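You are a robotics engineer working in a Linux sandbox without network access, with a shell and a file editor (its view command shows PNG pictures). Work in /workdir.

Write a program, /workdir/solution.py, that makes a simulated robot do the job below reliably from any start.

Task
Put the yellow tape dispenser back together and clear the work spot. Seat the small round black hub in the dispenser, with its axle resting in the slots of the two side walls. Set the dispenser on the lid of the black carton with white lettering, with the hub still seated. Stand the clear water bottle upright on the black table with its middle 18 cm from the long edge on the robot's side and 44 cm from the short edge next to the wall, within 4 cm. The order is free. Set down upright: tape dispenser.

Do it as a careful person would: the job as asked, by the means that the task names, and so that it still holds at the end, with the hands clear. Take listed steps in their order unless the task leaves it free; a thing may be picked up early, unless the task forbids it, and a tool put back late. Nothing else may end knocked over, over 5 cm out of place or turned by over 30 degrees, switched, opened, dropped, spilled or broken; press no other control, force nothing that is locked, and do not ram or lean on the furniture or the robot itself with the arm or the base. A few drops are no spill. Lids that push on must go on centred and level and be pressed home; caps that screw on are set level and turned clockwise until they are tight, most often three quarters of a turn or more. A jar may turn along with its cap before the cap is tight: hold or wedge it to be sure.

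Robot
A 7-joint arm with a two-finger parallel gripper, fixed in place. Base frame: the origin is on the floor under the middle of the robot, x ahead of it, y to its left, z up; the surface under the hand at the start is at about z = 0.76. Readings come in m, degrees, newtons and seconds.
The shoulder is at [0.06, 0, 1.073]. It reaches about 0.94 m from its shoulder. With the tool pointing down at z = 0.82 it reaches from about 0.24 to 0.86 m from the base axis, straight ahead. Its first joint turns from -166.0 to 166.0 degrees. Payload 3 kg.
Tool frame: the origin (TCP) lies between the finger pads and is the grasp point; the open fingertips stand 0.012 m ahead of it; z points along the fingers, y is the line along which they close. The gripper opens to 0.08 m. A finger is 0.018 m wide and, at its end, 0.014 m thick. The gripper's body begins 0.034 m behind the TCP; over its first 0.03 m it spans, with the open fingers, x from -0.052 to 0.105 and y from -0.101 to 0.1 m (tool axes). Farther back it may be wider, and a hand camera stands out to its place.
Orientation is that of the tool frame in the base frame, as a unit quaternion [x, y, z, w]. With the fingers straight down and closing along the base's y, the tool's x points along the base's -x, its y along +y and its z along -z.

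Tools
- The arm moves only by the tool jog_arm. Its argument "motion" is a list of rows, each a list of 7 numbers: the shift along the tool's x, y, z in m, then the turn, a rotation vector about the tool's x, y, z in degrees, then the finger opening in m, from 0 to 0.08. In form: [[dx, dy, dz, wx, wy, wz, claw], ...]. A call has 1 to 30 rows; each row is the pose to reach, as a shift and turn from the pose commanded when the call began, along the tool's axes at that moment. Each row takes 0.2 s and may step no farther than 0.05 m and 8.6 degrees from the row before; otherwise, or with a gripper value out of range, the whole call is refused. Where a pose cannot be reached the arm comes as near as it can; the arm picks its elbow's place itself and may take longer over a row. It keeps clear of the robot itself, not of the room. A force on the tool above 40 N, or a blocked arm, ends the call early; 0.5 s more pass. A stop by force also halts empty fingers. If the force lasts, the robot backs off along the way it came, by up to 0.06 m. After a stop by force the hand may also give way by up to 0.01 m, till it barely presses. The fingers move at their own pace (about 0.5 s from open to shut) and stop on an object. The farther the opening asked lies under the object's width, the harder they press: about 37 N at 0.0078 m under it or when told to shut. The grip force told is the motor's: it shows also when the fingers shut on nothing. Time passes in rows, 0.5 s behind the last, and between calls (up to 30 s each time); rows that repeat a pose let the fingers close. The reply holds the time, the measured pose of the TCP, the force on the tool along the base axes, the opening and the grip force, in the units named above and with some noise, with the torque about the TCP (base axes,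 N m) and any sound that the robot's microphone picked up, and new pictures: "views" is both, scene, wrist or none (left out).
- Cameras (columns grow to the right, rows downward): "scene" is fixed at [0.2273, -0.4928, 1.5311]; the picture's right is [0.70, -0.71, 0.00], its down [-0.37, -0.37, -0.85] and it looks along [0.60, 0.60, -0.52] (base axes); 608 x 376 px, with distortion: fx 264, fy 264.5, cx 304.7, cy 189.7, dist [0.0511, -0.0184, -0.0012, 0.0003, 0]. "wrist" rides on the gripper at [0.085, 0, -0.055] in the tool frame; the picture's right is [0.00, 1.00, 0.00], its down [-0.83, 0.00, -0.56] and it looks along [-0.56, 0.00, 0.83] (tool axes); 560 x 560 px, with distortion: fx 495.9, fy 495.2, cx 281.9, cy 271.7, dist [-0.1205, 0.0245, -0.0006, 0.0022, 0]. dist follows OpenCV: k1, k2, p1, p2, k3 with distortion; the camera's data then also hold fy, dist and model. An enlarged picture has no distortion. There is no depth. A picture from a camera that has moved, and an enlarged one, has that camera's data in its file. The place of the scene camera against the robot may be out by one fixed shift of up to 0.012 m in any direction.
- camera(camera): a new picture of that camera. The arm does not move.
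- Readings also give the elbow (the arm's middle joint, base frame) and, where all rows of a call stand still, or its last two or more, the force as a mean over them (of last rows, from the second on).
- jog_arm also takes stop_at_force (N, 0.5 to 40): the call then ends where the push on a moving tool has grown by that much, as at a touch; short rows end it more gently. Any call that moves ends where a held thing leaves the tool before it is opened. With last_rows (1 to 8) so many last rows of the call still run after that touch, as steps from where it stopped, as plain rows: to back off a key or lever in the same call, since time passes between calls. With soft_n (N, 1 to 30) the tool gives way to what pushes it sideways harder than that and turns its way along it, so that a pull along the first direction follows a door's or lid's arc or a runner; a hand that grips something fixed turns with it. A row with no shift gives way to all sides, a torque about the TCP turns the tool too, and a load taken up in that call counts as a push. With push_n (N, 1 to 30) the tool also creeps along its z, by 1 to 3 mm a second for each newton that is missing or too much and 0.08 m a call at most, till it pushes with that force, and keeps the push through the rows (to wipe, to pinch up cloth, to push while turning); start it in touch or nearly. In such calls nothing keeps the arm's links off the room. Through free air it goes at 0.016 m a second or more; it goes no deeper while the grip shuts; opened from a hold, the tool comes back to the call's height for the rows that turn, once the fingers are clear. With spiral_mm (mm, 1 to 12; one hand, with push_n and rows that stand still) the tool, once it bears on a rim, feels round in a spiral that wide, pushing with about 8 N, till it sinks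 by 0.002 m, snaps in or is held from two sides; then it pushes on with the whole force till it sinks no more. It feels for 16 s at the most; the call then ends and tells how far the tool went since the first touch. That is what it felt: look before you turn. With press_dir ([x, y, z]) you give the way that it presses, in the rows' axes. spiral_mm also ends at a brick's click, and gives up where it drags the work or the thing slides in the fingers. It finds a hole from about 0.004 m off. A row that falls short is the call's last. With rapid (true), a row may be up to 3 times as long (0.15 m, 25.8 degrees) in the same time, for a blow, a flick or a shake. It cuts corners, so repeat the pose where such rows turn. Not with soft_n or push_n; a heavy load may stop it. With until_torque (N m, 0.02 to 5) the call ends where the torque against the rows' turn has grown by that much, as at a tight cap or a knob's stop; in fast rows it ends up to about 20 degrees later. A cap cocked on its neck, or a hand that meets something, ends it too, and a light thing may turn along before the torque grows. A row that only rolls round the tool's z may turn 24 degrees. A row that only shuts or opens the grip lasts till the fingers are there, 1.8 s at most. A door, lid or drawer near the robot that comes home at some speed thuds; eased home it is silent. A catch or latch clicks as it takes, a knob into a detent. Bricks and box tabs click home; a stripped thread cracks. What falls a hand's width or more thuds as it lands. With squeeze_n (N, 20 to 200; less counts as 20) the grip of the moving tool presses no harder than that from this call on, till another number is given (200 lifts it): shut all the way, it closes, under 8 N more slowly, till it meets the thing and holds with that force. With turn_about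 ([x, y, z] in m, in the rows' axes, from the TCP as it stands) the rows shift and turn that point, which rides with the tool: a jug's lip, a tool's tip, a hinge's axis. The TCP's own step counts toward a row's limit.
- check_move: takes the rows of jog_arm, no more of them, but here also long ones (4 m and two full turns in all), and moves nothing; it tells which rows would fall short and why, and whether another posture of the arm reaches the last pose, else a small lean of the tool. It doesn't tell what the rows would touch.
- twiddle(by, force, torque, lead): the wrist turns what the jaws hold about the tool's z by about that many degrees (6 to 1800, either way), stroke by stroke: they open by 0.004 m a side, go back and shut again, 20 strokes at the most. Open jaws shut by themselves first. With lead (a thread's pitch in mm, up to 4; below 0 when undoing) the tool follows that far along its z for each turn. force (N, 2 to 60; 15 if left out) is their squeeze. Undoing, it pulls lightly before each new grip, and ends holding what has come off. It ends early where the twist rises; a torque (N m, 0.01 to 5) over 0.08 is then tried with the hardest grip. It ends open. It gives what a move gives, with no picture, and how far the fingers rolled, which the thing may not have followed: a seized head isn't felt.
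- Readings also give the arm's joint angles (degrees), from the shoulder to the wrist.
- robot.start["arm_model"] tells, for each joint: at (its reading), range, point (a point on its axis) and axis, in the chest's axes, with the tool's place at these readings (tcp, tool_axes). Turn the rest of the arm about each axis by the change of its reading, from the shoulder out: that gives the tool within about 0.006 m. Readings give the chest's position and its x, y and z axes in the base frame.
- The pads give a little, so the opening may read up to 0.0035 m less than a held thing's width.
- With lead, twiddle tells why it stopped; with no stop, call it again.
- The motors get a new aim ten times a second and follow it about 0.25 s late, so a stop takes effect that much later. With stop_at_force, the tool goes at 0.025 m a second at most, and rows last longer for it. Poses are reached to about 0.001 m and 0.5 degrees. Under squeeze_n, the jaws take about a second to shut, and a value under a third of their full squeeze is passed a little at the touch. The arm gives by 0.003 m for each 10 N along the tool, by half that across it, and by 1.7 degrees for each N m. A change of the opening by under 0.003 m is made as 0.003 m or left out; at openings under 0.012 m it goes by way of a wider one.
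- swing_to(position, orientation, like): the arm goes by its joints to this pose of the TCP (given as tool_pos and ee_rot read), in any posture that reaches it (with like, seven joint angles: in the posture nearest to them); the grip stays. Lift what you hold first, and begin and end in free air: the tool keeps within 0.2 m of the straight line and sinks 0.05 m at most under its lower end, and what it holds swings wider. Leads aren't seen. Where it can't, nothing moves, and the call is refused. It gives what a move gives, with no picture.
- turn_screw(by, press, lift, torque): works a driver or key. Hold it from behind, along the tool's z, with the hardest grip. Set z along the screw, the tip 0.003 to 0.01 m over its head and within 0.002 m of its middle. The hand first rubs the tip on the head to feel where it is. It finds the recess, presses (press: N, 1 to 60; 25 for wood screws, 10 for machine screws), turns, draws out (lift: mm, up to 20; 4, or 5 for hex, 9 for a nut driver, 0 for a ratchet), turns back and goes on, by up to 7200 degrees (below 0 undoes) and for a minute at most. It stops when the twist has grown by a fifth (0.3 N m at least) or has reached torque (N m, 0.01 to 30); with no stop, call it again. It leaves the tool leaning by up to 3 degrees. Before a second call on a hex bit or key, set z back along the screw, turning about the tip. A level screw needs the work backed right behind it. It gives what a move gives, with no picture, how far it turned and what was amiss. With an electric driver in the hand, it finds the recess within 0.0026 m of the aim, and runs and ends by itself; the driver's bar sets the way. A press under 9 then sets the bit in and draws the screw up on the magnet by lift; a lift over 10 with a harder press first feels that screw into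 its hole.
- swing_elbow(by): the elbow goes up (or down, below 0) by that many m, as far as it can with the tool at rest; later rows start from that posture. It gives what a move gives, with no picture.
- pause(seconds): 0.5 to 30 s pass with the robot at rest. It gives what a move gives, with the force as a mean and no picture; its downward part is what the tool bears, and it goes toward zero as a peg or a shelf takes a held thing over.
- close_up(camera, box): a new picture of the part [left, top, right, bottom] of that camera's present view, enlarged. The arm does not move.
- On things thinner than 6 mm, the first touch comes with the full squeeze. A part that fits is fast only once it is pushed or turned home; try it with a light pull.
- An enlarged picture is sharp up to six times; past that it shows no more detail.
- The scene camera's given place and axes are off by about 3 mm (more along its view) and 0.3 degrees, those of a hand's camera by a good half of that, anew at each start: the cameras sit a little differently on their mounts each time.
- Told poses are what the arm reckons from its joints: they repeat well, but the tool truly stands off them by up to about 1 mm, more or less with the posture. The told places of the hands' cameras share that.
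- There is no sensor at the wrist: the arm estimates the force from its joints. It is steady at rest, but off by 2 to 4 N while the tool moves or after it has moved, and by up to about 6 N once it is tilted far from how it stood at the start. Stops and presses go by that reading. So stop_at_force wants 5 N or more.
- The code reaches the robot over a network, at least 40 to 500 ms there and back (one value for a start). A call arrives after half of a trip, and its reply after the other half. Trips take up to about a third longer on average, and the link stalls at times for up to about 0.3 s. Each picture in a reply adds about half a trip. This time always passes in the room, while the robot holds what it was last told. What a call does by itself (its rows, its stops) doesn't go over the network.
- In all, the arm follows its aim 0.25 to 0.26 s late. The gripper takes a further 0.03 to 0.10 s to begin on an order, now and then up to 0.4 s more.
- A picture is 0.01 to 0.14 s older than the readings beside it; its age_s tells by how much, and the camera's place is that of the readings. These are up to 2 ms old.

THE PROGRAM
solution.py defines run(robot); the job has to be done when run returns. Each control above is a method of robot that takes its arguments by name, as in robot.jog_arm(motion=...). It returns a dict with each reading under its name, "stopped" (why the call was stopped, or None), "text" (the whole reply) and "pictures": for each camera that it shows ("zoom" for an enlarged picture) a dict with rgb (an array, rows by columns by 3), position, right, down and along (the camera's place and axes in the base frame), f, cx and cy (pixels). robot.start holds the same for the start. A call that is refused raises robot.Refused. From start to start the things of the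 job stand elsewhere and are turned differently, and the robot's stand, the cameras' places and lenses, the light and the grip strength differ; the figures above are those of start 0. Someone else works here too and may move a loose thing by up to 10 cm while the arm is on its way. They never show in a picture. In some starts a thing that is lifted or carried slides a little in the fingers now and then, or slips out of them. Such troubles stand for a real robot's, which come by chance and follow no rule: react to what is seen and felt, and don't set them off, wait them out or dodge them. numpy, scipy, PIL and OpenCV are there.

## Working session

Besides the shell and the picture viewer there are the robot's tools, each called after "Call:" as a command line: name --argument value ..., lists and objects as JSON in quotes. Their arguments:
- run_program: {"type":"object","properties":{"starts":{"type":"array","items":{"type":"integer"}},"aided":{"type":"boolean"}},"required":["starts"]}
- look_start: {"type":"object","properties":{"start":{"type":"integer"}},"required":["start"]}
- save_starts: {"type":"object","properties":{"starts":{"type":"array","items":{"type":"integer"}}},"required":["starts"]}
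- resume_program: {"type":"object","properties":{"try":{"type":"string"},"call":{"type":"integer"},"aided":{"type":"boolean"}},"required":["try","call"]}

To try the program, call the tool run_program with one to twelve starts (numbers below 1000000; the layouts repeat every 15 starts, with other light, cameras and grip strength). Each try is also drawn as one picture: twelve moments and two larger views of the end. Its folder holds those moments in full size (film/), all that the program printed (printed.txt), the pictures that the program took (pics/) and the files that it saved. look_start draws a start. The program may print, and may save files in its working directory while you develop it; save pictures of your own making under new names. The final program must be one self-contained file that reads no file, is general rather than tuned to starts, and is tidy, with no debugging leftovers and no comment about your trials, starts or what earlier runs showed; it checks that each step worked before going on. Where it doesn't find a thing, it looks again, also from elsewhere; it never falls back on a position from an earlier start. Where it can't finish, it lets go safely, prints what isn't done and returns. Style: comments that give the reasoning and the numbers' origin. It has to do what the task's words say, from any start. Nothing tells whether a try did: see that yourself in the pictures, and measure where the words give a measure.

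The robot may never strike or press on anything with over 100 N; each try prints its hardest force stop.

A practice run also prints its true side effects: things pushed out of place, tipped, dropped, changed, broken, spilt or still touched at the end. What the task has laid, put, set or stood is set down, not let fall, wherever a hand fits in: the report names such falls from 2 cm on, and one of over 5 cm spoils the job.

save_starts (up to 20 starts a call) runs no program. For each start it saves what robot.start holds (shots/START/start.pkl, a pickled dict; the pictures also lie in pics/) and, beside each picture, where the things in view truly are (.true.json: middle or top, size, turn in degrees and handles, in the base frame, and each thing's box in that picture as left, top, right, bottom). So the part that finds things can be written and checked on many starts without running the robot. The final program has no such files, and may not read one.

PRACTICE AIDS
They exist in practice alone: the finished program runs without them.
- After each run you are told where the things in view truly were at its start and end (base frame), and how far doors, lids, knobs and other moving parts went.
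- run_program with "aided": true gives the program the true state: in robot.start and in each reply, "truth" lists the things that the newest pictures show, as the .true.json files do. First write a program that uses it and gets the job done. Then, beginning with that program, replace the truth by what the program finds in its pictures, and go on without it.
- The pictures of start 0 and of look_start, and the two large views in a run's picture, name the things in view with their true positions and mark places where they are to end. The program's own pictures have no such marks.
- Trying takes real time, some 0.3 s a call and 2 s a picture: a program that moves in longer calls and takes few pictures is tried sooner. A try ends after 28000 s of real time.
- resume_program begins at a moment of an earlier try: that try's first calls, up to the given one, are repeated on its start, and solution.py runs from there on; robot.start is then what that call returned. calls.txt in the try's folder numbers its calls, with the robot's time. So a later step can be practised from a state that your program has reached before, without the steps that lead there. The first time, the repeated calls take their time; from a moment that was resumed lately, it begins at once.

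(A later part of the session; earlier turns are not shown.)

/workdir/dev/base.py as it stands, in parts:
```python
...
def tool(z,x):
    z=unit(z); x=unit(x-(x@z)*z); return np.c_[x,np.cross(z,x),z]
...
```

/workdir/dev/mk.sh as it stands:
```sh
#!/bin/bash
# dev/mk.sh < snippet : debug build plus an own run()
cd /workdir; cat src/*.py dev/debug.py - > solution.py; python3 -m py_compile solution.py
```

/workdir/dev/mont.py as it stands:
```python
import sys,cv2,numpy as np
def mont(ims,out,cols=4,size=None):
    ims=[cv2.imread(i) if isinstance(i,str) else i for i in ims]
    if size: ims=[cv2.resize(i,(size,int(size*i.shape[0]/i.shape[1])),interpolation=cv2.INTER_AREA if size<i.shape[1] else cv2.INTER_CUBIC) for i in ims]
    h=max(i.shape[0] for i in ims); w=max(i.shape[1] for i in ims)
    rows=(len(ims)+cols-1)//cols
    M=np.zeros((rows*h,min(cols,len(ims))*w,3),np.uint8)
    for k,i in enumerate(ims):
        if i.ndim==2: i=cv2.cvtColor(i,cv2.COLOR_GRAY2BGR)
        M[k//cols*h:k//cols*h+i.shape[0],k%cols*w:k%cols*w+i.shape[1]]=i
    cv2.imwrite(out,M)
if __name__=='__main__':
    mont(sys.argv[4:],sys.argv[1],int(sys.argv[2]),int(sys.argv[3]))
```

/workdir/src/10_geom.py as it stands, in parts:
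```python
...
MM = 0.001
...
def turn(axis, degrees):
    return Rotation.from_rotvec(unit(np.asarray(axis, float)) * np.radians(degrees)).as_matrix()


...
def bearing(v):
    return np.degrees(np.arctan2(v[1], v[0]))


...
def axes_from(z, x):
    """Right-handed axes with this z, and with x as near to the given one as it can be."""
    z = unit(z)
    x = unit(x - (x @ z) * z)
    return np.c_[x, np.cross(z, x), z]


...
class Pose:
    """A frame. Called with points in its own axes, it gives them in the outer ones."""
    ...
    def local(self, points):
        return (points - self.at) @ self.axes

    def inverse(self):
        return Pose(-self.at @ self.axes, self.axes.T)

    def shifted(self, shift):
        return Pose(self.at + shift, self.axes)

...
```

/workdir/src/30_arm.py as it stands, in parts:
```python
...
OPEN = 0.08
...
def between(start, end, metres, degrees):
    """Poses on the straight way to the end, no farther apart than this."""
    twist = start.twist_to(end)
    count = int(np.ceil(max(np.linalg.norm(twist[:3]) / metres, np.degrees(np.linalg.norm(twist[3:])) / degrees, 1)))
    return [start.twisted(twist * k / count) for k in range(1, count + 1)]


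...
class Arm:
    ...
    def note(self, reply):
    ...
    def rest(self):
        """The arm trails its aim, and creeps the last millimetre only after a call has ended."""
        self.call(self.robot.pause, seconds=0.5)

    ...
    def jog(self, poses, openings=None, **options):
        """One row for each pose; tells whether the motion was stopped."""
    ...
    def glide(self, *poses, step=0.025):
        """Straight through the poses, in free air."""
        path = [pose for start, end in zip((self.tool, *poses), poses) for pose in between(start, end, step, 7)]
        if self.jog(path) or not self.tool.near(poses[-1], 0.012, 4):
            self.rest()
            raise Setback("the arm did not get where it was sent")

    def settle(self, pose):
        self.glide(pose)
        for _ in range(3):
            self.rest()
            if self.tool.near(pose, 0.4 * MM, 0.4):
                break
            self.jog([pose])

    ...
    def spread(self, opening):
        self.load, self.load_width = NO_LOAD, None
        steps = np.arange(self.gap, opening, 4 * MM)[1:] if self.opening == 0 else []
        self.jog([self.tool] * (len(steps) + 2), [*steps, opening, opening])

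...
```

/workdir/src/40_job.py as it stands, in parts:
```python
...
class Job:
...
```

View /workdir/runs/034_start55/film.png

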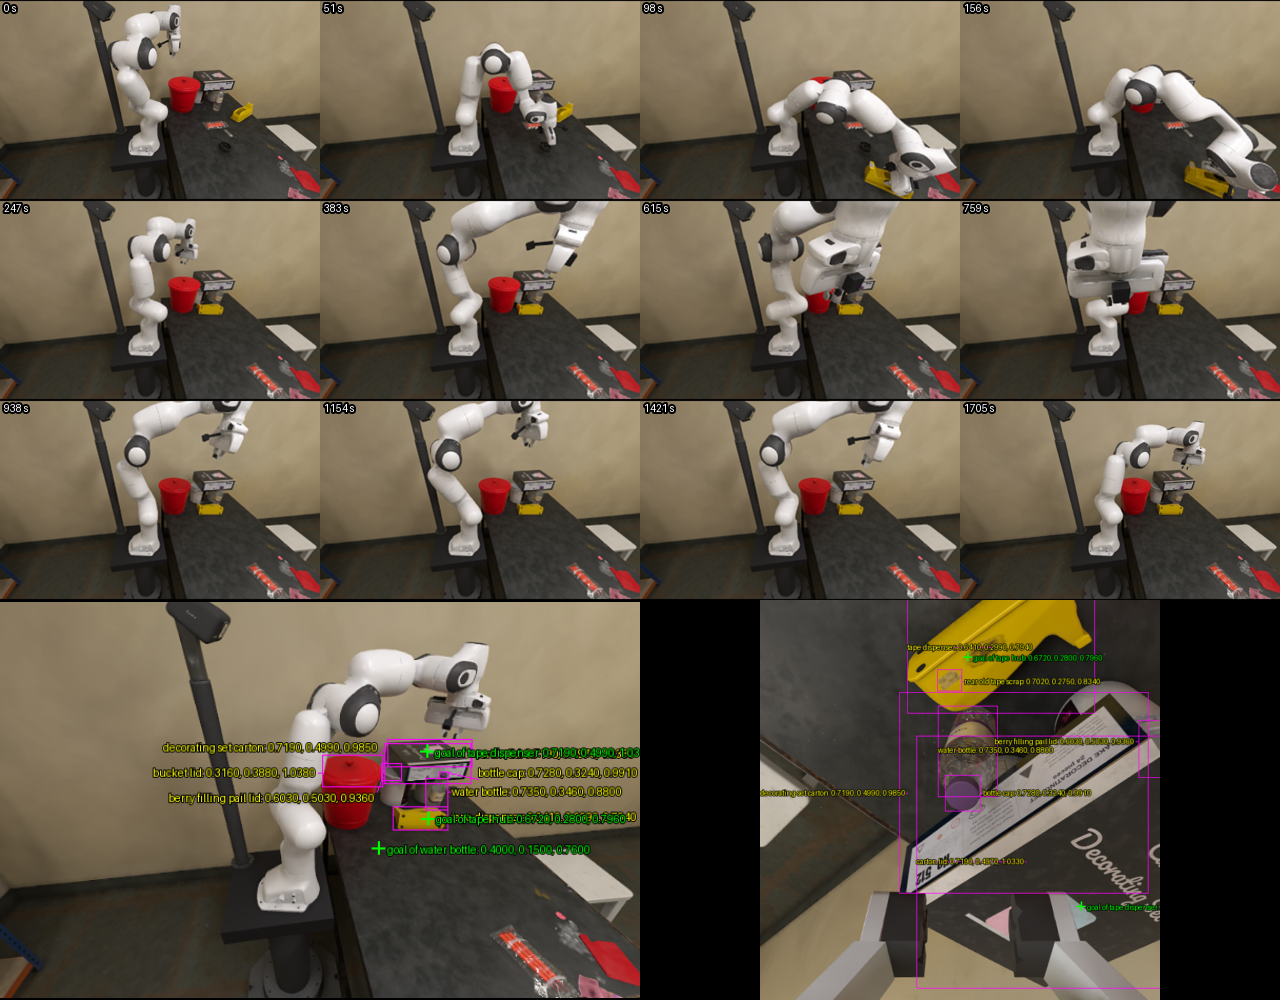

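```bash
cd /workdir; ls -l --time-style=full-iso runs/034_start5*/log.txt runs/034_start61/log.txt | cut -c25-; sed -n 124,136p runs/034_start55/trace.txt | cut -c1-230; sed -n 124,134p runs/034_start55/calls.txt | cut -c1-260; grep -n "moved" runs/034_start55/log.txt | cut -c1-200; ls runs/034_start55/film
```

```text
  5397 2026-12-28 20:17:46.432463453 +0000 runs/034_start53/log.txt
  5445 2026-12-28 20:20:26.440470202 +0000 runs/034_start54/log.txt
 12261 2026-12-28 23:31:20.416953311 +0000 runs/034_start55/log.txt
  5645 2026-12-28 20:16:47.592460971 +0000 runs/034_start56/log.txt
  5501 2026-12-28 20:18:22.728464984 +0000 runs/034_start57/log.txt
  6675 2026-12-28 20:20:34.240470531 +0000 runs/034_start58/log.txt
  5487 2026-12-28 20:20:28.828470303 +0000 runs/034_start59/log.txt
  5422 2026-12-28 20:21:47.176473607 +0000 runs/034_start61/log.txt
123 206.3 p[0.5383, -0.3233, 0.8606] r[0.939, -0.296, 0.166, 0.049] q[-35, 21, 0, 135, -2, 5, -177] gap 0.0777 0.1 F[1.1, 0.3, -1.9] T[-0.15, 0.07, 0.06]
124 209.8 p[0.551, -0.3309, 0.8238] r[0.94, -0.292, 0.166, 0.053] q[-34, 28, 0, 131, -3, 2, -177] gap 0.0777 0.1 F[0.1, -0.7, -1.6] T[-0.04, 0.05, -0.03]
125 211.0 p[0.5508, -0.3309, 0.8237] r[0.94, -0.292, 0.166, 0.053] q[-34, 28, 0, 131, -3, 2, -177] gap 0.0777 0.0 F[0.3, -0.7, -1.5] T[-0.03, 0.08, -0.05]
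126 213.1 p[0.5505, -0.3312, 0.8237] r[0.94, -0.292, 0.166, 0.053] q[-34, 28, 0, 131, -3, 2, -177] gap 0.0636 27.8 F[0.2, -2.2, -2.2] T[0.26, 0.01, -0.14]
127 214.2 p[0.5504, -0.3313, 0.8236] r[0.94, -0.292, 0.166, 0.053] q[-34, 28, 0, 131, -3, 2, -177] gap 0.0636 28.0 F[-1.8, 0.1, -0.3] T[0.45, -0.07, 0.31]
128 215.5 p[0.5503, -0.3318, 0.853] r[0.94, -0.292, 0.165, 0.053] q[-35, 23, 0, 132, -4, 5, -176] gap 0.0636 27.9 F[-0.5, -1.0, -10.6] T[0.12, -0.02, -0.07]
129 222.2 p[0.6364, 0.1052, 1.1375] r[0.983, 0.063, 0.172, -0.011] q[-10, -6, 20, 122, 2, 44, -178] gap 0.0599 24.3 F[0.8, -1.5, -7.9] T[0.16, 0.0, 0.09]
130 223.5 p[0.6532, 0.1895, 1.1381] r[0.975, 0.135, 0.174, -0.022] q[-6, 1, 24, 114, -2, 45, -177] gap 0.0 21.7 F[0.9, 0.8, 0.3] T[-0.13, -0.02, -0.09]
131 225.8 p[0.6533, 0.1899, 1.1381] r[0.975, 0.135, 0.174, -0.022] q[-6, 1, 24, 114, -2, 45, -177] gap 0.0244 0.0 F[1.4, 0.7, -1.0] T[-0.19, -0.03, 0.0]
132 227.2 p[0.6426, 0.1868, 1.1661] r[0.975, 0.135, 0.174, -0.022] q[-6, -2, 24, 114, 0, 49, -178] gap 0.0244 0.1 F[0.0, 1.8, -0.8] T[-0.05, -0.06, -0.29]
133 228.5 p[0.6263, 0.1824, 1.2134] r[0.975, 0.135, 0.174, -0.022] q[-6, -7, 23, 111, 2, 55, -179] gap 0.0244 0.1 F[1.0, -1.3, -0.8] T[0.22, 0.0, -0.23]
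134 231.2 p[0.6101, 0.1562, 1.1324] r[0.848, -0.525, 0.046, -0.053] q[1, -3, 15, 114, 1, 60, -101] gap 0.0244 0.0 F[1.5, 0.2, -1.1] T[-0.03, 0.15, 0.09]
135 234.0 p[0.5812, 0.1307, 1.0558] r[-0.321, 0.946, -0.015, -0.036] q[0, 1, 14, 118, -2, 64, -22] gap 0.0244 0.0 F[1.0, -1.6, -1.5] T[0.22, 0.18, 0.04]
124 209.8 s jog_arm
125 211.0 s pause
126 213.1 s jog_arm
127 214.2 s pause
128 215.5 s jog_arm
129 222.2 s jog_arm
130 223.5 s jog_arm
131 225.8 s jog_arm
132 227.2 s jog_arm
133 228.5 s jog_arm
134 231.2 s swing_to
47:[ 225.8 #131]    (moved tape hub [0.649 0.327 0.788] -> [0.647 0.368 0.766] -2.0 0 )
48:[ 225.8 #131]    (moved tape dispenser [0.641 0.281 0.795] -> [0.642 0.3   0.794] 79.0 98 )
116:[ 871.3 #569]    (moved red bucket [0.406 0.403 0.888] -> [0.316 0.388 0.888] 96.0 0 )
00_0s.png
01_51s.png
02_98s.png
03_156s.png
04_247s.png
05_383s.png
06_615s.png
07_759s.png
08_938s.png
09_1154s.png
10_1421s.png
11_1705s.png
```

```bash
cd /workdir; cat > dev/gaps.py <<'E'
import re,sys,glob
for d in sys.argv[1:]:
    rows=[]
    for l in open(d+'/trace.txt'):
        m=re.match(r'(\d+) ([\d.]+) p\[(.*?)\].*gap ([\d.e-]+) ([\d.]+) F\[(.*?)\] T\[(.*?)\]',l)
        if m: rows.append((int(m[1]),float(m[2]),eval(m[3]),float(m[4]),float(m[5]),eval(m[6]),eval(m[7])))
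    print(d)
    cur=[]
    for r in rows+[(0,0,0,0,0,0,0)]:
        if r[4]>5: cur.append(r)
        elif cur:
            if len(cur)>1: print('   ',' '.join(f"{c[3]*1e3:.1f}/{c[4]:.0f}@{c[2][2]*100:.0f}" for c in cur[:12]))
            cur=[]
E
python3 dev/gaps.py runs/022_start* runs/034_start*
```

```text
runs/022_start45
    74.1/22@79 74.1/22@79 74.1/22@87 74.1/22@97 74.1/22@97 74.1/22@92 74.1/22@92 74.1/23@89 74.1/23@89 74.1/22@89 74.1/22@89 74.1/22@89
    63.0/39@83 63.0/39@83 63.0/39@86 63.0/39@114 63.0/39@114 63.0/39@113 63.0/39@113 63.0/39@110 63.0/40@110
    30.4/20@99 30.4/20@99 30.4/20@102 30.4/19@102 30.4/19@102 30.4/19@102 30.4/19@99 30.4/19@99
runs/022_start46
    63.2/36@82 63.2/35@82 63.2/36@85 63.2/35@87 63.2/36@85 63.2/35@85 63.2/35@82 63.2/35@82
    73.7/20@79 73.7/21@79 73.7/20@87 73.7/21@102 73.7/21@110 73.7/21@97 73.7/21@97 73.7/21@92 73.7/21@92 73.7/21@89 73.7/21@89 73.7/21@89
runs/022_start47
    16.4/27@83 16.4/27@83 0.0/21@86
    14.3/27@83 14.3/27@83 13.9/26@86 13.9/27@90 13.9/27@90 13.9/27@86 13.9/27@86 13.6/27@84 13.6/27@84 13.6/27@84 13.6/27@84
    73.8/27@79 73.8/27@79 73.8/27@87 73.8/27@103 73.8/27@110 73.8/28@97 73.8/28@97 73.8/27@92 73.8/27@92 73.8/27@89 73.8/27@89 73.8/27@84
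    63.5/27@82 63.5/26@82 62.3/23@85 60.8/26@114 60.8/26@113 60.8/26@113 60.8/26@113 60.8/26@111 60.8/26@111 60.8/25@111 60.8/26@111
    31.0/16@99 31.0/16@99
    30.4/16@99 30.4/16@99 30.4/16@102 30.4/16@102 30.4/16@102 30.4/16@102 30.4/16@99 30.4/16@99
runs/022_start48
    14.4/27@83 14.4/27@83 14.4/27@86 14.4/27@89 14.4/27@89 14.4/27@86 14.4/27@86 14.4/27@83 14.4/27@83
    73.8/27@79 73.8/27@79 73.8/27@87 73.8/27@106 73.4/26@98 73.4/26@97 73.4/26@97 73.4/26@92 73.4/26@92 73.4/26@90 73.4/27@90 73.4/26@86
    63.7/27@82 63.7/27@82 25.2/27@85
    64.1/27@82 64.1/27@82 64.1/27@85 61.2/24@114 61.2/24@114 61.2/24@113 61.2/23@113 61.2/24@111 61.2/24@111 61.2/23@111 61.2/23@111
    31.0/16@99 31.0/16@99 31.0/16@102 31.0/16@102 31.0/16@102 31.0/17@102 31.0/16@99 31.0/16@99
runs/022_start49
    63.4/37@82 63.4/38@82 63.4/37@85 63.4/37@87 63.4/37@85 63.4/37@85 63.4/37@82 63.4/37@82
    73.9/22@79 73.9/22@79 73.9/22@87 73.9/22@99 73.9/22@110 73.9/22@97 73.9/22@97 73.9/22@92 73.9/22@92 73.9/22@89 73.9/22@89 73.9/22@89
    63.7/37@82 63.7/37@82 63.7/37@85 63.7/37@114 63.7/37@114 63.7/37@114 63.7/37@114 63.7/36@110 63.7/37@110
    30.4/18@99 30.4/18@99 30.4/18@102 30.4/18@102 30.4/18@102 30.4/18@102 30.4/19@99 30.4/18@99
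runs/022_start50
    63.8/27@82 63.8/27@82 63.8/27@85 63.8/27@87 63.8/27@87 63.8/27@85 63.8/26@85 64.0/27@82 64.0/27@82
    74.0/27@79 74.0/26@79 74.0/27@86 74.0/27@102 74.0/27@110 74.0/27@97 74.0/27@97 74.0/27@92 74.0/27@92 74.0/26@89 74.0/27@89 74.0/27@89
    63.6/27@82 63.6/27@82 63.6/27@85 63.6/27@114 63.6/27@114 63.6/27@113 63.6/27@113 63.6/27@110 63.6/27@110
    30.4/17@99 30.4/16@99 30.4/16@102 30.4/16@102 30.4/17@102 30.4/16@102 30.4/16@99 30.4/16@99
runs/022_start51
    14.3/28@83 14.3/28@83 14.2/28@86 13.7/28@88 13.7/28@88 13.7/28@86 13.7/28@86 13.7/28@84 13.7/28@84 13.7/28@84 13.7/28@84
    73.8/25@79 73.8/25@79 73.8/25@87 73.7/24@103 73.7/25@110 73.7/25@97 73.7/24@97 73.7/24@92 73.7/24@92 73.7/24@89 73.7/25@89 73.7/25@89
    63.4/27@82 63.4/28@82 63.4/28@85 61.4/22@114 59.7/24@114 59.7/23@113 59.7/23@113 59.7/24@111 59.7/24@111 59.5/24@111 59.5/24@111
    30.3/17@99 30.3/16@99 30.3/17@102 30.3/17@103 30.3/17@102 30.3/17@102 30.3/16@99 30.3/16@99
runs/022_start52
    14.4/40@83 14.4/41@83 14.4/41@86 14.2/41@93 14.2/41@93 14.2/41@86 14.2/41@86 14.2/41@83 14.2/41@83
    73.6/23@79 73.6/22@79 73.6/22@87 73.6/22@105 73.6/22@97 73.6/22@97 73.6/22@97 73.6/22@92 73.6/22@92 73.6/22@89 73.6/23@89 73.6/22@85
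    63.0/41@83 63.0/41@83 63.0/40@86 61.6/36@115 60.0/39@115 0.0/31@114
    30.4/20@99 30.4/20@99
    30.4/20@99 30.4/20@99 30.4/20@102 30.4/21@103 30.4/20@102 30.4/20@102 30.4/20@99 30.4/20@99
runs/034_start53
    63.0/24@82 63.0/24@82 63.0/24@85 63.0/24@87 63.0/25@85 63.0/24@85 63.0/24@82 63.0/24@82
    74.2/24@79 74.2/24@79 74.2/24@87 74.2/24@102 74.2/24@111 74.2/24@97 74.2/24@97 74.2/24@92 74.2/24@92 74.2/24@89 74.2/24@89 74.2/24@89
    63.4/25@82 63.4/24@82 63.4/24@85 63.4/24@113 63.4/24@114 63.4/24@112 63.4/24@112 63.4/24@110 63.4/24@110
    30.6/18@99 30.6/19@99 30.6/18@102 30.6/18@102 30.6/19@102 30.6/19@102 30.6/19@99 30.6/19@99
runs/034_start54
    14.2/34@83 14.2/34@83 14.2/34@86 14.2/34@88 14.2/34@89 14.2/34@86 14.2/34@86 14.2/34@83 14.2/34@83
    73.9/20@79 73.9/20@79 73.9/21@87 73.9/21@103 73.9/21@110 73.9/21@97 73.9/20@97 73.9/20@92 73.9/20@92 73.9/21@89 73.9/20@89 73.9/20@84
    63.4/34@82 63.4/34@82 63.4/34@85 63.4/34@114 63.4/34@114 63.4/34@113 63.4/34@113 63.4/33@110 63.4/34@110
    30.7/20@99 30.7/20@99 30.7/20@102 30.7/20@102 30.7/20@102 30.7/20@102 30.7/20@99 30.7/20@99
runs/034_start55
    64.0/28@82 64.0/28@82 64.0/28@85 62.2/28@87 62.2/28@87 62.2/28@85 62.2/28@85 62.2/28@83 62.2/28@83 62.2/28@83 62.2/27@83
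    73.6/26@79 73.6/25@79 73.6/26@87 73.6/25@102 73.6/25@110 73.6/25@97 73.6/25@97 73.6/25@92 73.6/25@92 73.6/25@89 73.6/25@89 73.6/25@89
    63.6/28@82 63.6/28@82 63.6/28@85 59.9/24@114 0.0/22@114
runs/034_start56
    63.2/39@82 63.2/39@82 63.2/39@85 63.2/38@87 63.2/39@85 63.2/39@85 63.2/39@82 63.2/39@82
    73.8/22@78 73.8/23@78 73.8/22@86 73.8/22@99 73.8/22@110 73.5/21@97 73.5/22@97 73.5/21@92 73.5/22@92 73.5/21@90 73.5/21@90 73.5/22@90
    63.5/39@82 63.5/39@82 63.5/39@85 63.5/39@115 63.5/39@114 63.5/39@113 63.5/39@113 63.5/39@110 63.5/40@110
    30.4/19@99 30.4/20@99 30.4/19@102 30.4/19@102 30.4/19@102 30.4/20@102 30.4/20@99 30.4/19@99
runs/034_start57
    63.6/26@82 63.6/26@82 63.6/26@85 63.6/26@87 63.6/26@85 63.6/26@85 63.6/26@82 63.6/26@82
    73.7/26@78 73.7/26@78 73.7/26@86 73.7/27@106 73.7/27@98 73.7/26@97 73.7/26@97 73.7/26@92 73.7/26@92 73.7/26@89 73.7/26@89 73.7/26@89
    63.6/26@82 63.6/26@82 63.6/26@85 63.6/26@114 63.6/26@115 63.6/26@113 63.6/26@113 63.6/26@110 63.6/26@110
    30.2/18@99 30.2/18@99 30.2/18@102 30.2/19@102 30.2/18@102 30.2/18@102 30.2/18@99 30.2/18@99
runs/034_start58
    63.3/33@82 63.3/33@82 0.0/26@85
    62.8/34@82 62.8/33@82 62.8/33@85 60.5/32@87 60.5/32@85 60.5/31@85 60.5/32@83 60.5/32@83 60.5/32@83 60.5/32@83
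    74.1/23@79 74.1/23@79 74.1/22@87 74.1/22@102 74.1/22@110 74.1/23@97 74.1/21@97 74.1/22@92 74.1/22@92 74.1/22@90 74.1/22@90 74.1/22@89
    63.7/33@82 63.7/33@82 63.7/33@85 63.7/33@114 63.7/33@114 63.7/33@113 63.7/33@113 63.7/33@110 63.7/33@110
    30.8/20@99 30.8/20@99 30.8/20@102 30.8/20@102 30.8/20@102 30.8/20@102 30.8/20@99 30.8/20@99
runs/034_start59
    14.3/40@83 14.3/40@83 14.3/40@86 14.3/40@88 14.3/40@86 14.3/40@86 14.3/40@83 14.3/40@83
    74.2/23@79 74.2/23@79 74.2/23@87 74.2/23@102 74.2/22@110 74.2/23@97 74.2/23@97 74.2/22@92 74.2/23@92 74.2/24@89 74.2/23@89 74.2/23@89
    63.6/40@82 63.6/40@82 63.6/40@85 63.6/40@114 63.6/40@114 63.6/40@113 63.6/40@113 63.6/40@110 63.6/40@110
    30.4/20@99 30.4/20@99 30.4/20@102 30.4/20@103 30.4/20@102 30.4/20@102 30.4/20@99 30.4/19@99
runs/034_start61
    63.2/25@82 63.2/25@82 63.2/25@85 63.2/25@87 63.2/25@85 63.2/25@85 63.2/25@82 63.2/25@82
    74.2/25@79 74.2/25@79 74.2/24@87 74.2/25@102 74.2/25@112 74.2/25@97 74.2/25@97 74.2/25@92 74.2/25@92 74.2/25@89 74.2/25@89 74.2/25@89
    63.8/25@82 63.8/25@82 63.8/25@85 63.8/25@114 63.8/25@114 63.8/25@113 63.8/25@113 63.8/25@110 63.8/25@110
    30.4/20@99 30.4/20@99 30.4/20@102 30.2/20@102 30.2/20@102 30.2/20@102 30.2/20@99 30.2/20@99
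```

```bash
cd /workdir; cat > /tmp/exp.py <<'E'
def run(robot):
    job=Job(robot); arm=job.arm; arm.opening=0
    def show(tag,reply):
        t={x['name']:x for x in reply.get('truth') or []}
        d=t.get('tape dispenser'); h=t.get('tape hub')
        print(tag,f"t{reply['clock']:.1f} z{arm.tool.at[2]:.3f} gap{reply['finger_gap']*1e3:.1f} f{reply['grasp_force']}",reply['ft_force'],reply['ft_torque'],
              d and ((np.array(d['centre'])-arm.tool.at)@turn(Z,bearing(arm.tool.x))*1e3).round(1),d and (d.get('yaw'),d.get('tilt')),reply.get('stopped'))
    start=arm.tool
    end=Pose([0.6532, 0.1895, 1.1381],Rotation.from_quat([0.975, 0.135, 0.174, -0.022]).as_matrix())
    up=Pose(np.r_[start.at[:2],1.138],start.axes)
    way=[start,up,end,up,start.shifted(0.03*Z)]
    path=[start]+between(start,start.shifted(.03*Z),.012,7)+[p for a,b in zip([start.shifted(.03*Z)]+way[1:],way[1:]) for p in between(a,b,.025,7)]
    for k in range(0,len(path),4):
        rows=[]
        for pose in path[k:k+4]:
            step=arm.tool.inverse()@pose
            rows.append([*step.at.tolist(),*Rotation.from_matrix(step.axes).as_rotvec(degrees=True).tolist(),0.0])
        r=robot.jog_arm(motion=rows,views='wrist'); arm.note(r); show(k,r)
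        if r['finger_gap']<0.03: break
E
dev/mk.sh < /tmp/exp.py
```

```text
(no output)
```

Call:
resume_program --try "034_start55" --call 127 --aided true

```text
start 55: the program ran to its end; ended at 229 s after 9 calls; force stops 0; side effects: dispenser tipped; dispenser was dropped, not set down; tape dispenser was let fall 30 cm into its place; picture: runs/035_start55/film.png
truly, at the start (base frame, m): tape hub middle [0.565, -0.115, 0.781], turned 120.0 degrees; tape dispenser middle [0.896, 0.192, 0.811], turned 115.0 degrees; carton top top [0.719, 0.498, 1.034], turned 90.0 degrees; water bottle middle [0.722, 0.311, 0.878], turned 38.0 degrees; black work table top [0.61, -0.237, 0.76], turned 90.0 degrees; bucket lid middle [0.406, 0.403, 1.038], turned 90.0 degrees; red bucket middle [0.406, 0.403, 0.888], turned 90.0 degrees
truly, at the end (base frame, m): tape hub middle [0.679, 0.266, 0.776], turned -16.0 degrees; dispenser hub seat top [0.701, 0.167, 0.796], turned 63.0 degrees; tape dispenser middle [0.678, 0.195, 0.794], turned 63.0 degrees; carton top top [0.719, 0.498, 1.034], turned 90.0 degrees; water bottle middle [0.726, 0.314, 0.878], turned 38.0 degrees; black work table top [0.61, -0.237, 0.76], turned 90.0 degrees; bottle cap middle [0.726, 0.314, 0.991], turned 38.0 degrees; rear old tape scrap middle [0.728, 0.153, 0.834], turned 154.0 degrees; bucket lid middle [0.406, 0.403, 1.038], turned 90.0 degrees; carton lid middle [0.719, 0.496, 1.033], turned to -0.0 degrees (shut 0.0, open 115.0); birthday candle pack middle [0.611, 0.072, 0.769], turned 101.0 degrees; decorating set carton middle [0.719, 0.498, 0.985], turned 90.0 degrees; torn wrapper middle [0.673, 0.0, 0.76], its own corners [[0.695, -0.035,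 0.76], [0.678, 0.041, 0.76], [0.65, 0.035, 0.761], [0.667, -0.041, 0.76]], 100% lying open; icing crumb middle [0.7, -0.03, 0.761], turned -135.0 degrees; icing crumb middle [0.616, 0.33, 0.761], turned 150.0 degrees; red bucket middle [0.406, 0.403, 0.888], turned 90.0 degrees
truly, parts that move: carton lid turns from 0 (shut) to 115 (open) degrees: -0 at the start, -0 to -0 on the way, -0 at the end
0 t215.7 z0.853 gap63.6 f28.1 [-1.1, -1.6, -11.0] [0.14, -0.15, -0.16] [  8.    0.2 -13. ] (-125.0, 0) None
4 t217.3 z0.949 gap63.6 f27.8 [0.9, -1.8, -9.6] [0.3, 0.11, 0.04] [  8.3  -0.1 -13.1] (-125.0, 0) None
8 t218.8 z1.043 gap63.6 f28.1 [1.5, 0.6, -10.1] [-0.02, 0.08, -0.12] [  8.1  -0.5 -13.3] (-125.0, 1) None
12 t220.4 z1.138 gap62.2 f27.4 [1.1, -0.9, -9.6] [0.17, -0.03, -0.07] [  8.6  -0.3 -18.6] (-125.0, 4) None
16 t222.0 z1.139 gap62.2 f27.4 [1.8, -2.0, -8.5] [0.18, 0.1, 0.05] [  8.3  -0.4 -18.6] (-115.0, 5) None
20 t224.0 z1.138 gap59.9 f27.9 [0.6, 0.6, -8.8] [-0.19, -0.05, -0.07] [  7.7  -0.3 -25.7] (-106.0, 6) None
24 t225.6 z1.138 gap59.9 f28.0 [1.3, 1.1, -7.4] [-0.2, 0.16, -0.1] [  7.6  -0.6 -25.2] (-97.0, 6) None
28 t227.2 z1.138 gap59.9 f27.6 [-1.0, 1.8, -9.2] [-0.09, -0.17, -0.2] [  7.9  -0.4 -26.1] (-88.0, 6) None
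32 t229.0 z1.139 gap0.0 f19.6 [0.1, -0.3, -0.7] [0.17, -0.05, 0.01] [  47.9   47.7 -344.8] (72.0, 101) stopped in row 4: the held thing left the tool; the commanded pose is now the measured one
```

```bash
cd /workdir; sed -e 's/    start=arm.tool$/    arm.opening=OPEN; arm.settle(arm.tool.shifted(7*MM*Z)); arm.clasp(200,0.05,0.07); arm.load_width=None; start=arm.tool/' /tmp/exp.py > /tmp/exp2.py; dev/mk.sh < /tmp/exp2.py
```

```text
(no output)
```

Call:
resume_program --try "034_start55" --call 125 --aided true

```text
start 55: the program ran to its end; ended at 231 s after 15 calls; force stops 0; side effects: dispenser tipped; dispenser was dropped, not set down; tape dispenser was let fall 30 cm into its place; picture: runs/036_start55/film.png
truly, at the start (base frame, m): tape hub middle [0.565, -0.115, 0.781], turned 120.0 degrees; tape dispenser middle [0.896, 0.192, 0.811], turned 115.0 degrees; carton top top [0.719, 0.498, 1.034], turned 90.0 degrees; water bottle middle [0.722, 0.311, 0.878], turned 38.0 degrees; black work table top [0.61, -0.237, 0.76], turned 90.0 degrees; bucket lid middle [0.406, 0.403, 1.038], turned 90.0 degrees; red bucket middle [0.406, 0.403, 0.888], turned 90.0 degrees
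truly, at the end (base frame, m): tape hub middle [0.745, -0.016, 0.771], turned -53.0 degrees; dispenser hub seat top [0.675, -0.078, 0.797], turned 25.0 degrees; tape dispenser middle [0.675, -0.041, 0.795], turned 25.0 degrees; carton top top [0.719, 0.498, 1.034], turned 90.0 degrees; water bottle middle [0.722, 0.311, 0.878], turned 38.0 degrees; black work table top [0.61, -0.237, 0.76], turned 90.0 degrees; rear old tape scrap middle [0.686, -0.105, 0.834], turned 114.0 degrees; birthday candle pack middle [0.617, 0.108, 0.769], turned 90.0 degrees
truly, parts that move: carton lid turns from 0 (shut) to 115 (open) degrees: -0 at the start, -0 to -0 on the way, -0 at the end
0 t222.7 z0.861 gap61.4 f28.0 [1.2, -0.4, -9.3] [-0.01, 0.02, -0.15] [  8.5  -0.4 -19.9] (-125.0, 0) None
4 t224.3 z0.953 gap61.4 f28.1 [1.3, -0.2, -11.5] [0.0, -0.09, -0.07] [  8.1  -0.4 -20.2] (-125.0, 1) None
8 t225.8 z1.046 gap61.4 f28.0 [1.8, 0.7, -8.1] [0.05, 0.12, -0.09] [  8.9  -0.3 -20.7] (-125.0, 1) None
12 t227.4 z1.138 gap59.9 f27.7 [0.2, 0.4, -9.6] [0.05, -0.09, -0.1] [  8.3   0.1 -26.2] (-125.0, 3) None
16 t229.0 z1.137 gap59.9 f27.8 [-0.5, -1.0, -8.8] [0.2, -0.1, 0.01] [  8.4  -0.3 -25.5] (-115.0, 3) None
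20 t230.5 z1.140 gap0.0 f20.6 [-0.6, -0.4, -0.7] [0.24, -0.08, -0.06] [  46.7  111.1 -340.7] (49.0, 98) stopped in row 4: the held thing left the tool; the commanded pose is now the measured one
```

```bash
cd /workdir; cat dev/plan.py dev/t6.py dev/lib.py; ls dev; ls shots | head -50
```

```text
from lib import *
import functools
DISP={0:(.795,-.095,171),1:(.843,.099,-83),2:(.948,-.049,-7),3:(.648,-.637,-58),4:(.891,-.069,-114),5:(.876,.024,-16),6:(.873,.135,-180),7:(.894,.193,-5),8:(.85,.151,-13),9:(.909,-.08,-19),10:(.896,.192,115),11:(.521,-.618,57),12:(.898,-.059,-123),13:(.843,.169,-172),14:(.877,.022,176)}
HUB={0:(.565,-.065),1:(.565,-.115),2:(.565,-.165),3:(.354,-.445),4:(.615,-.065),5:(.565,-.015),6:(.565,-.165),7:(.615,-.015),8:(.565,-.115),9:(.565,-.165),10:(.565,-.115),11:(.389,-.481),12:(.615,-.065),13:(.565,-.015),14:(.565,-.015)}
def world(k):
    A=turn(Z,-45 if k in (3,11) else 0); return Pose(np.r_[HUB[k],0]-A@[.565,-.065,0],A)
class Stub:
    start=pickle.load(open('/workdir/shots/0/start.pkl','rb'))
    class Refused(Exception): pass
@functools.lru_cache(None)
def bare0():
    return bare_ground(load_run('/workdir/runs/013_start15')[:6])
def make(k):
    W=world(k); j=Job(Stub); r=j.room
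    j.edge=W@Pose([.225,0,.76]); j.wall_end=.6355; r.put('wall',W@Pose([.225,.6355+1.05,3]),half=(9,1)); b=W([.406,.453,0])
    r.put("bucket", Pose(np.r_[b[:2], BUCKET_RIM + 0.015]), radius=BUCKET_RADIUS + 0.005); r.put("knob", Pose(np.r_[b[:2], BUCKET_TOP]), radius=0.03)
    j.lid=W@Pose([.719,.546,1.034]); r.put('carton',j.lid,half=Lid.HALF); j.bottle_goal=W([.405,.1955,.76])
    x,y,a=DISP[k]; j.keep("dispenser", Pose([x,y,.76],turn(Z,a-90))); j.keep("hub", W@Pose([.565,-.065,.7812],turn(heading(120),12.8))); j.keep("bottle", W@Pose([.722,.361,.992]))
    j.bare=map_coordinates(bare0(),np.moveaxis((W.local(GROUND)-GROUND[0,0])[...,:2]/CELL,-1,0),order=1)
    return j
from plan import *
from multiprocessing import Pool
def one(k):
    t=time.time(); j=make(k); j.places_on_lid=j.rate_places_on_lid(); o=f'L{k} rate {time.time()-t:.1f}s '
    f=lambda p:f'{(p.at[:2]*1e3).round()} {bearing(p.x):.0f}'
    ok=j.is_workable(j.dispenser); o+=f'inplace {ok} '
    if not ok:
        try:
            grip,side,tip,path,goal=j.plan_to_work_spot(True); o+=f'| side {side} tip {tip} lean {np.degrees(np.arcsin(-grip.z[0])):.0f} roll {np.degrees(np.arcsin(grip.z[1])):.0f} h {(path[-1]@grip.inverse()).at[2]:.3f} n{len(path)} spot {f(goal)} r{np.linalg.norm((goal.at-SHOULDER)[:2]):.2f} '; j.keep('dispenser',goal)
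        except Setback as e: return o+str(e)
    o+=f'ins {j.insertion_side(j.dispenser)[1]:.1f} '
    j.room.blocks.pop('hub'); grip,path,goal=j.plan_to_lid(j.dispenser); l=j.lid.inverse()@goal
    o+=f'| lid {f(l)} tip {angle(goal.z,Z):.0f} lean {np.degrees(np.arcsin(-grip.z[0])):.0f} margin {margin_on(j.lid,goal)*1e3:.0f} n{len(path)} q0 {j.room.reach(j.dispenser@grip,["dispenser"])[0].round()} q1 {j.room.reach(path[-1],["dispenser"])[0].round()} {time.time()-t:.0f}s'
    return o
if __name__=='__main__':
    np.set_printoptions(suppress=True); bare0()
    with Pool(4) as p:
        for o in p.imap(one,[int(a) for a in sys.argv[1:]] or range(15)): print(o,flush=True)
import glob,json,pickle,time,sys,os
for _f in sorted(glob.glob('/workdir/src/*.py')): exec(compile(open(_f).read(),_f,'exec'))
from mont import mont
CAM_AXES=np.c_[[0,1,0],[-0.8258,0,-0.564],[-0.564,0,0.8258]]
def load_png(png,gap=0.08,mount=np.zeros(6)):
    d=json.load(open(png[:-4]+'.json')); d={k:(np.array(v,float) if isinstance(v,list) else v) for k,v in d.items()}
    d['rgb']=cv2.imread(png)[...,::-1]; A=np.c_[d['right'],d['down'],d['along']]@CAM_AXES.T; A=Rotation.from_matrix(A).as_matrix()
    return Picture(d,Pose(d['position']-A@[0.085,0,-0.055],A),gap,mount)
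def load_run(run): return [load_png(f) for f in sorted(glob.glob(f'{run}/pics/*_wrist.png'))]
def load_pkl(f,gap=0.08,mount=np.zeros(6)):
    d=pickle.load(open(f,'rb')); return Picture(d['pic'],Pose(d['p'],d['R']),gap,mount)
def draw(pic,model=None,pose=None,gain=1.0,reach=1.0):
    im=cv2.convertScaleAbs(pic.rgb[...,::-1],alpha=gain); im[pic.hidden>0]//=2
    if pose is not None:
        P,N=outline(model,pose,pic); way,found,seen=pic.edges(model,P,N,reach*MM); ok=found&(abs(way)<1.3*(0.3*MM+pic.pixel_size(P)))
        for (u,v),o,f in zip(pic.pixels(P),ok,found): cv2.circle(im,(int(u+.5),int(v+.5)),1,(0,255,0) if o else (0,0,255) if f else (255,80,0),-1)
    return im
def show(p): return None if p is None else (np.round(p.at,4).tolist(),round(bearing(p.x),1),round(angle(p.z,Z),1))
base.py
build.sh
debug.py
drop.sh
ex1.py
ex2.py
fithub.py
fitmodel.py
gaps.py
geo.py
hull.py
kin.py
lib.py
mk.sh
mont.py
pk.py
plan.py
t.py
t2.py
t3.py
t4.py
t5.py
t6.py
0
1
10
11
12
13
14
2
3
4
5
6
7
8
9
```

```bash
cd /workdir; ls runs/034_start55/pics | head -30; ls runs/034_start55/pics | wc -l; du -sh runs; df -h /workdir | tail -1
```

```text
000_scene.json
000_scene.png
000_wrist.json
000_wrist.png
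002_wrist.json
002_wrist.png
005_wrist.json
005_wrist.png
007_wrist.json
007_wrist.png
010_wrist.json
010_wrist.png
012_wrist.json
012_wrist.png
017_wrist.json
017_wrist.png
020_wrist.json
020_wrist.png
023_wrist.json
023_wrist.png
025_wrist.json
025_wrist.png
028_wrist.json
028_wrist.png
030_wrist.json
030_wrist.png
033_wrist.json
033_wrist.png
035_wrist.json
035_wrist.png
1068
1.3G	runs
/dev/vda        252G  2.7G   79G   4% /
```

```bash
cd /workdir; cut -c1-200 runs/034_start53/log.txt | sed -n '/bring_to_lid/,$p' | head -20
```

```text
[ 180.2 #111] > bring_to_lid
[ 190.7 #117]   refit Dispenser [ 558.  -336.4  760.7] az164.6 zt0.0@-119 shares[0.95]
[ 192.5 #119]   refit Dispenser [ 560.7 -337.4  760.6] az164.6 zt0.0@-154 shares[1.0]
[ 203.5 #128]   feel False  | q[ -65   32   25  128  -32    6 -179] gap 0.0781 F[0.6 0.5 0.9] z 0.8242
[ 203.5 #128]   approach [ 556.5 -336.3  760.6] az164.6 zt0.0@-154  
[ 206.6 #130]   clasp None  | q[ -65   32   25  128  -32    6 -178] gap 0.0634 F[0.7 1.6 0.7] z 0.8233
[ 224.8 #136]    stopped: stopped in row 13: the force on the tool changed by as much as was asked; the commanded pose now lies on the r [0.1, 0.3, -3.2] 0.0634
[ 225.9 #137]   feel True  | q[  10   50   48   58  -37   64 -175] gap 0.0634 F[ 2.2  0.  -4.1] z 1.0974
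[ 230.5 #140]   bring_to_lid None  
[ 238.1 #144]   find_dispenser [ 715.8  498.5 1032.9] az-134.4 zt0.0@-14 | true [0.718, 0.499, 1.085] -45.0 0  shares[0.9, 0.41, 0.16]
[ 240.9 #146]   find_hub_in_dispenser [-36.1   1.5  73.3] az-89.9 zt89.2@90 | true [0.741, 0.524, 1.107] 45.0 90  shares[0.83, 0.84]
[ 243.8 #148]   find_bottle [720.9 310.8 991.9] az0.0 zt0.0@-152 | true [0.722, 0.311, 0.878] 38.0 0  shares[1.0]
[ 243.8 #148] > move_bottle
[ 250.3 #152]   refit Bottle [722.  310.6 991.6] az-0.1 zt0.0@106 shares[1.0]
[ 252.2 #154]   refit Bottle [721.9 311.3 991.5] az-0.2 zt0.0@-116 shares[1.0]
[ 263.1 #163]   feel False  | q[   8   38   13   81   31   64 -101] gap 0.0792 F[ 0.1 -0.9  0.8] z 0.9894
[ 263.1 #163]   approach [721.9 311.3 991.5] az-0.2 zt0.0@-116  
[ 267.1 #165]   clasp None  | q[   8   38   13   81   30   64 -101] gap 0.0306 F[ 0.9 -0.6  1.1] z 0.9891
[ 278.1 #170]    stopped: stopped in row 13: the force on the tool changed by as much as was asked; the commanded pose now lies on the r [0.4, -0.7, 1.4] 0.0306
[ 279.2 #171]   feel True  | q[  -2  -18   11  151   39   67 -134] gap 0.0306 F[ 0.5 -0.7  0.9] z 0.9901
```

```bash
cd /workdir; cat > /tmp/exp3.py <<'E'
def run(robot):
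    job=Job(robot); arm=job.arm
    D=Pose([0.5565,-0.3363,0.760],turn(Z,164.6))
    arm.spread(OPEN)
    for lean,u in ((20,3),(20,10),(12,6),(5,10),(0,17),(28,0),(12,14)):
        g=lambda z: D@Pose(MM*np.array([u,0,z]),turn(Y,lean)@axes_from(-Z,-X))
        arm.glide(g(82)); arm.settle(g(76))
        t=arm.jog(between(arm.tool,g(38),1.5*MM,2),stop_at_force=6); arm.rest()
        r=robot.jog_arm(motion=[[0,0,0,0,0,0,OPEN]],views='both'); arm.note(r)
        tr={x['name']:x for x in r.get('truth') or []}
        print(lean,u,t,(D.local(arm.tool.at)*1e3).round(1),r['ft_force'],r['ft_torque'],[(tr[n].get('centre'),tr[n].get('yaw'),tr[n].get('tilt')) for n in ('tape dispenser','tape hub') if n in tr])
        if lean==20 and u==3:
            pic=r['pictures']['scene']; c=(np.array(arm.tool.at)-pic['position'])@np.c_[pic['right'],pic['down'],pic['along']]; x,y=c[:2]/c[2]*pic['f']+[pic['cx'],pic['cy']]
        robot.close_up(camera='scene',box=[int(x-70),int(max(y-80,0)),int(min(x+70,607)),int(min(y+40,375))])
        arm.glide(g(82))
E
dev/mk.sh < /tmp/exp3.py
```

```text
(no output)
```

Call:
resume_program --try "034_start53" --call 128 --aided true

```text
start 53: the program ran to its end; ended at 307 s after 87 calls; force stops 0; side effects: none; picture: runs/037_start53/film.png
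truly, at the start (base frame, m): tape hub middle [0.565, -0.115, 0.781], turned 120.0 degrees; tape dispenser middle [0.85, 0.151, 0.811], turned -13.0 degrees; carton top top [0.719, 0.498, 1.034], turned 90.0 degrees; water bottle middle [0.722, 0.311, 0.878], turned 38.0 degrees; black work table top [0.61, -0.237, 0.76], turned 90.0 degrees
truly, at the end (base frame, m): tape hub middle [0.591, -0.346, 0.833], turned -15.0 degrees; tape dispenser middle [0.558, -0.337, 0.811], turned -105.0 degrees; water bottle middle [0.722, 0.311, 0.878], turned 38.0 degrees
truly, parts that move: carton lid turns from 0 (shut) to 115 (open) degrees: -0 at the start, -0 to -0 on the way, -0 at the end
20 3 True [ 2.5  0.4 44.7] [1.1, 0.0, 2.4] [-0.02, 0.18, -0.04] [([0.558, -0.337, 0.811], -106.0, 0), ([0.592, -0.346, 0.833], -16.0, 90)]
20 10 True [ 9.1 -0.5 59. ] [4.1, 0.3, 1.8] [-0.12, 0.37, -0.15] [([0.558, -0.337, 0.811], -106.0, 0), ([0.592, -0.346, 0.833], -16.0, 90)]
12 6 True [ 6.4  0.5 48.1] [-1.0, -0.5, 1.4] [0.11, 0.11, 0.11] [([0.558, -0.337, 0.811], -106.0, 0), ([0.592, -0.346, 0.833], -16.0, 90)]
5 10 True [10.6  0.2 50.9] [-3.5, 1.0, 1.9] [0.0, -0.04, 0.1] [([0.558, -0.337, 0.811], -106.0, 0), ([0.592, -0.346, 0.833], -16.0, 90)]
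0 17 True [17.8  0.4 40.4] [-4.0, 0.3, 3.4] [0.05, -0.05, 0.03] [([0.558, -0.337, 0.811], -106.0, 0), ([0.592, -0.346, 0.833], -16.0, 90)]
28 0 True [-1.   0.1 56.2] [5.5, -1.1, 1.7] [0.07, 0.53, -0.03] [([0.558, -0.337, 0.811], -106.0, 0), ([0.592, -0.346, 0.833], -16.0, 90)]
12 14 True [13.1 -0.5 50.1] [3.7, -0.2, 0.5] [0.02, 0.24, 0.03] [([0.558, -0.337, 0.811], -105.0, 0), ([0.592, -0.346, 0.833], -15.0, 90)]
```

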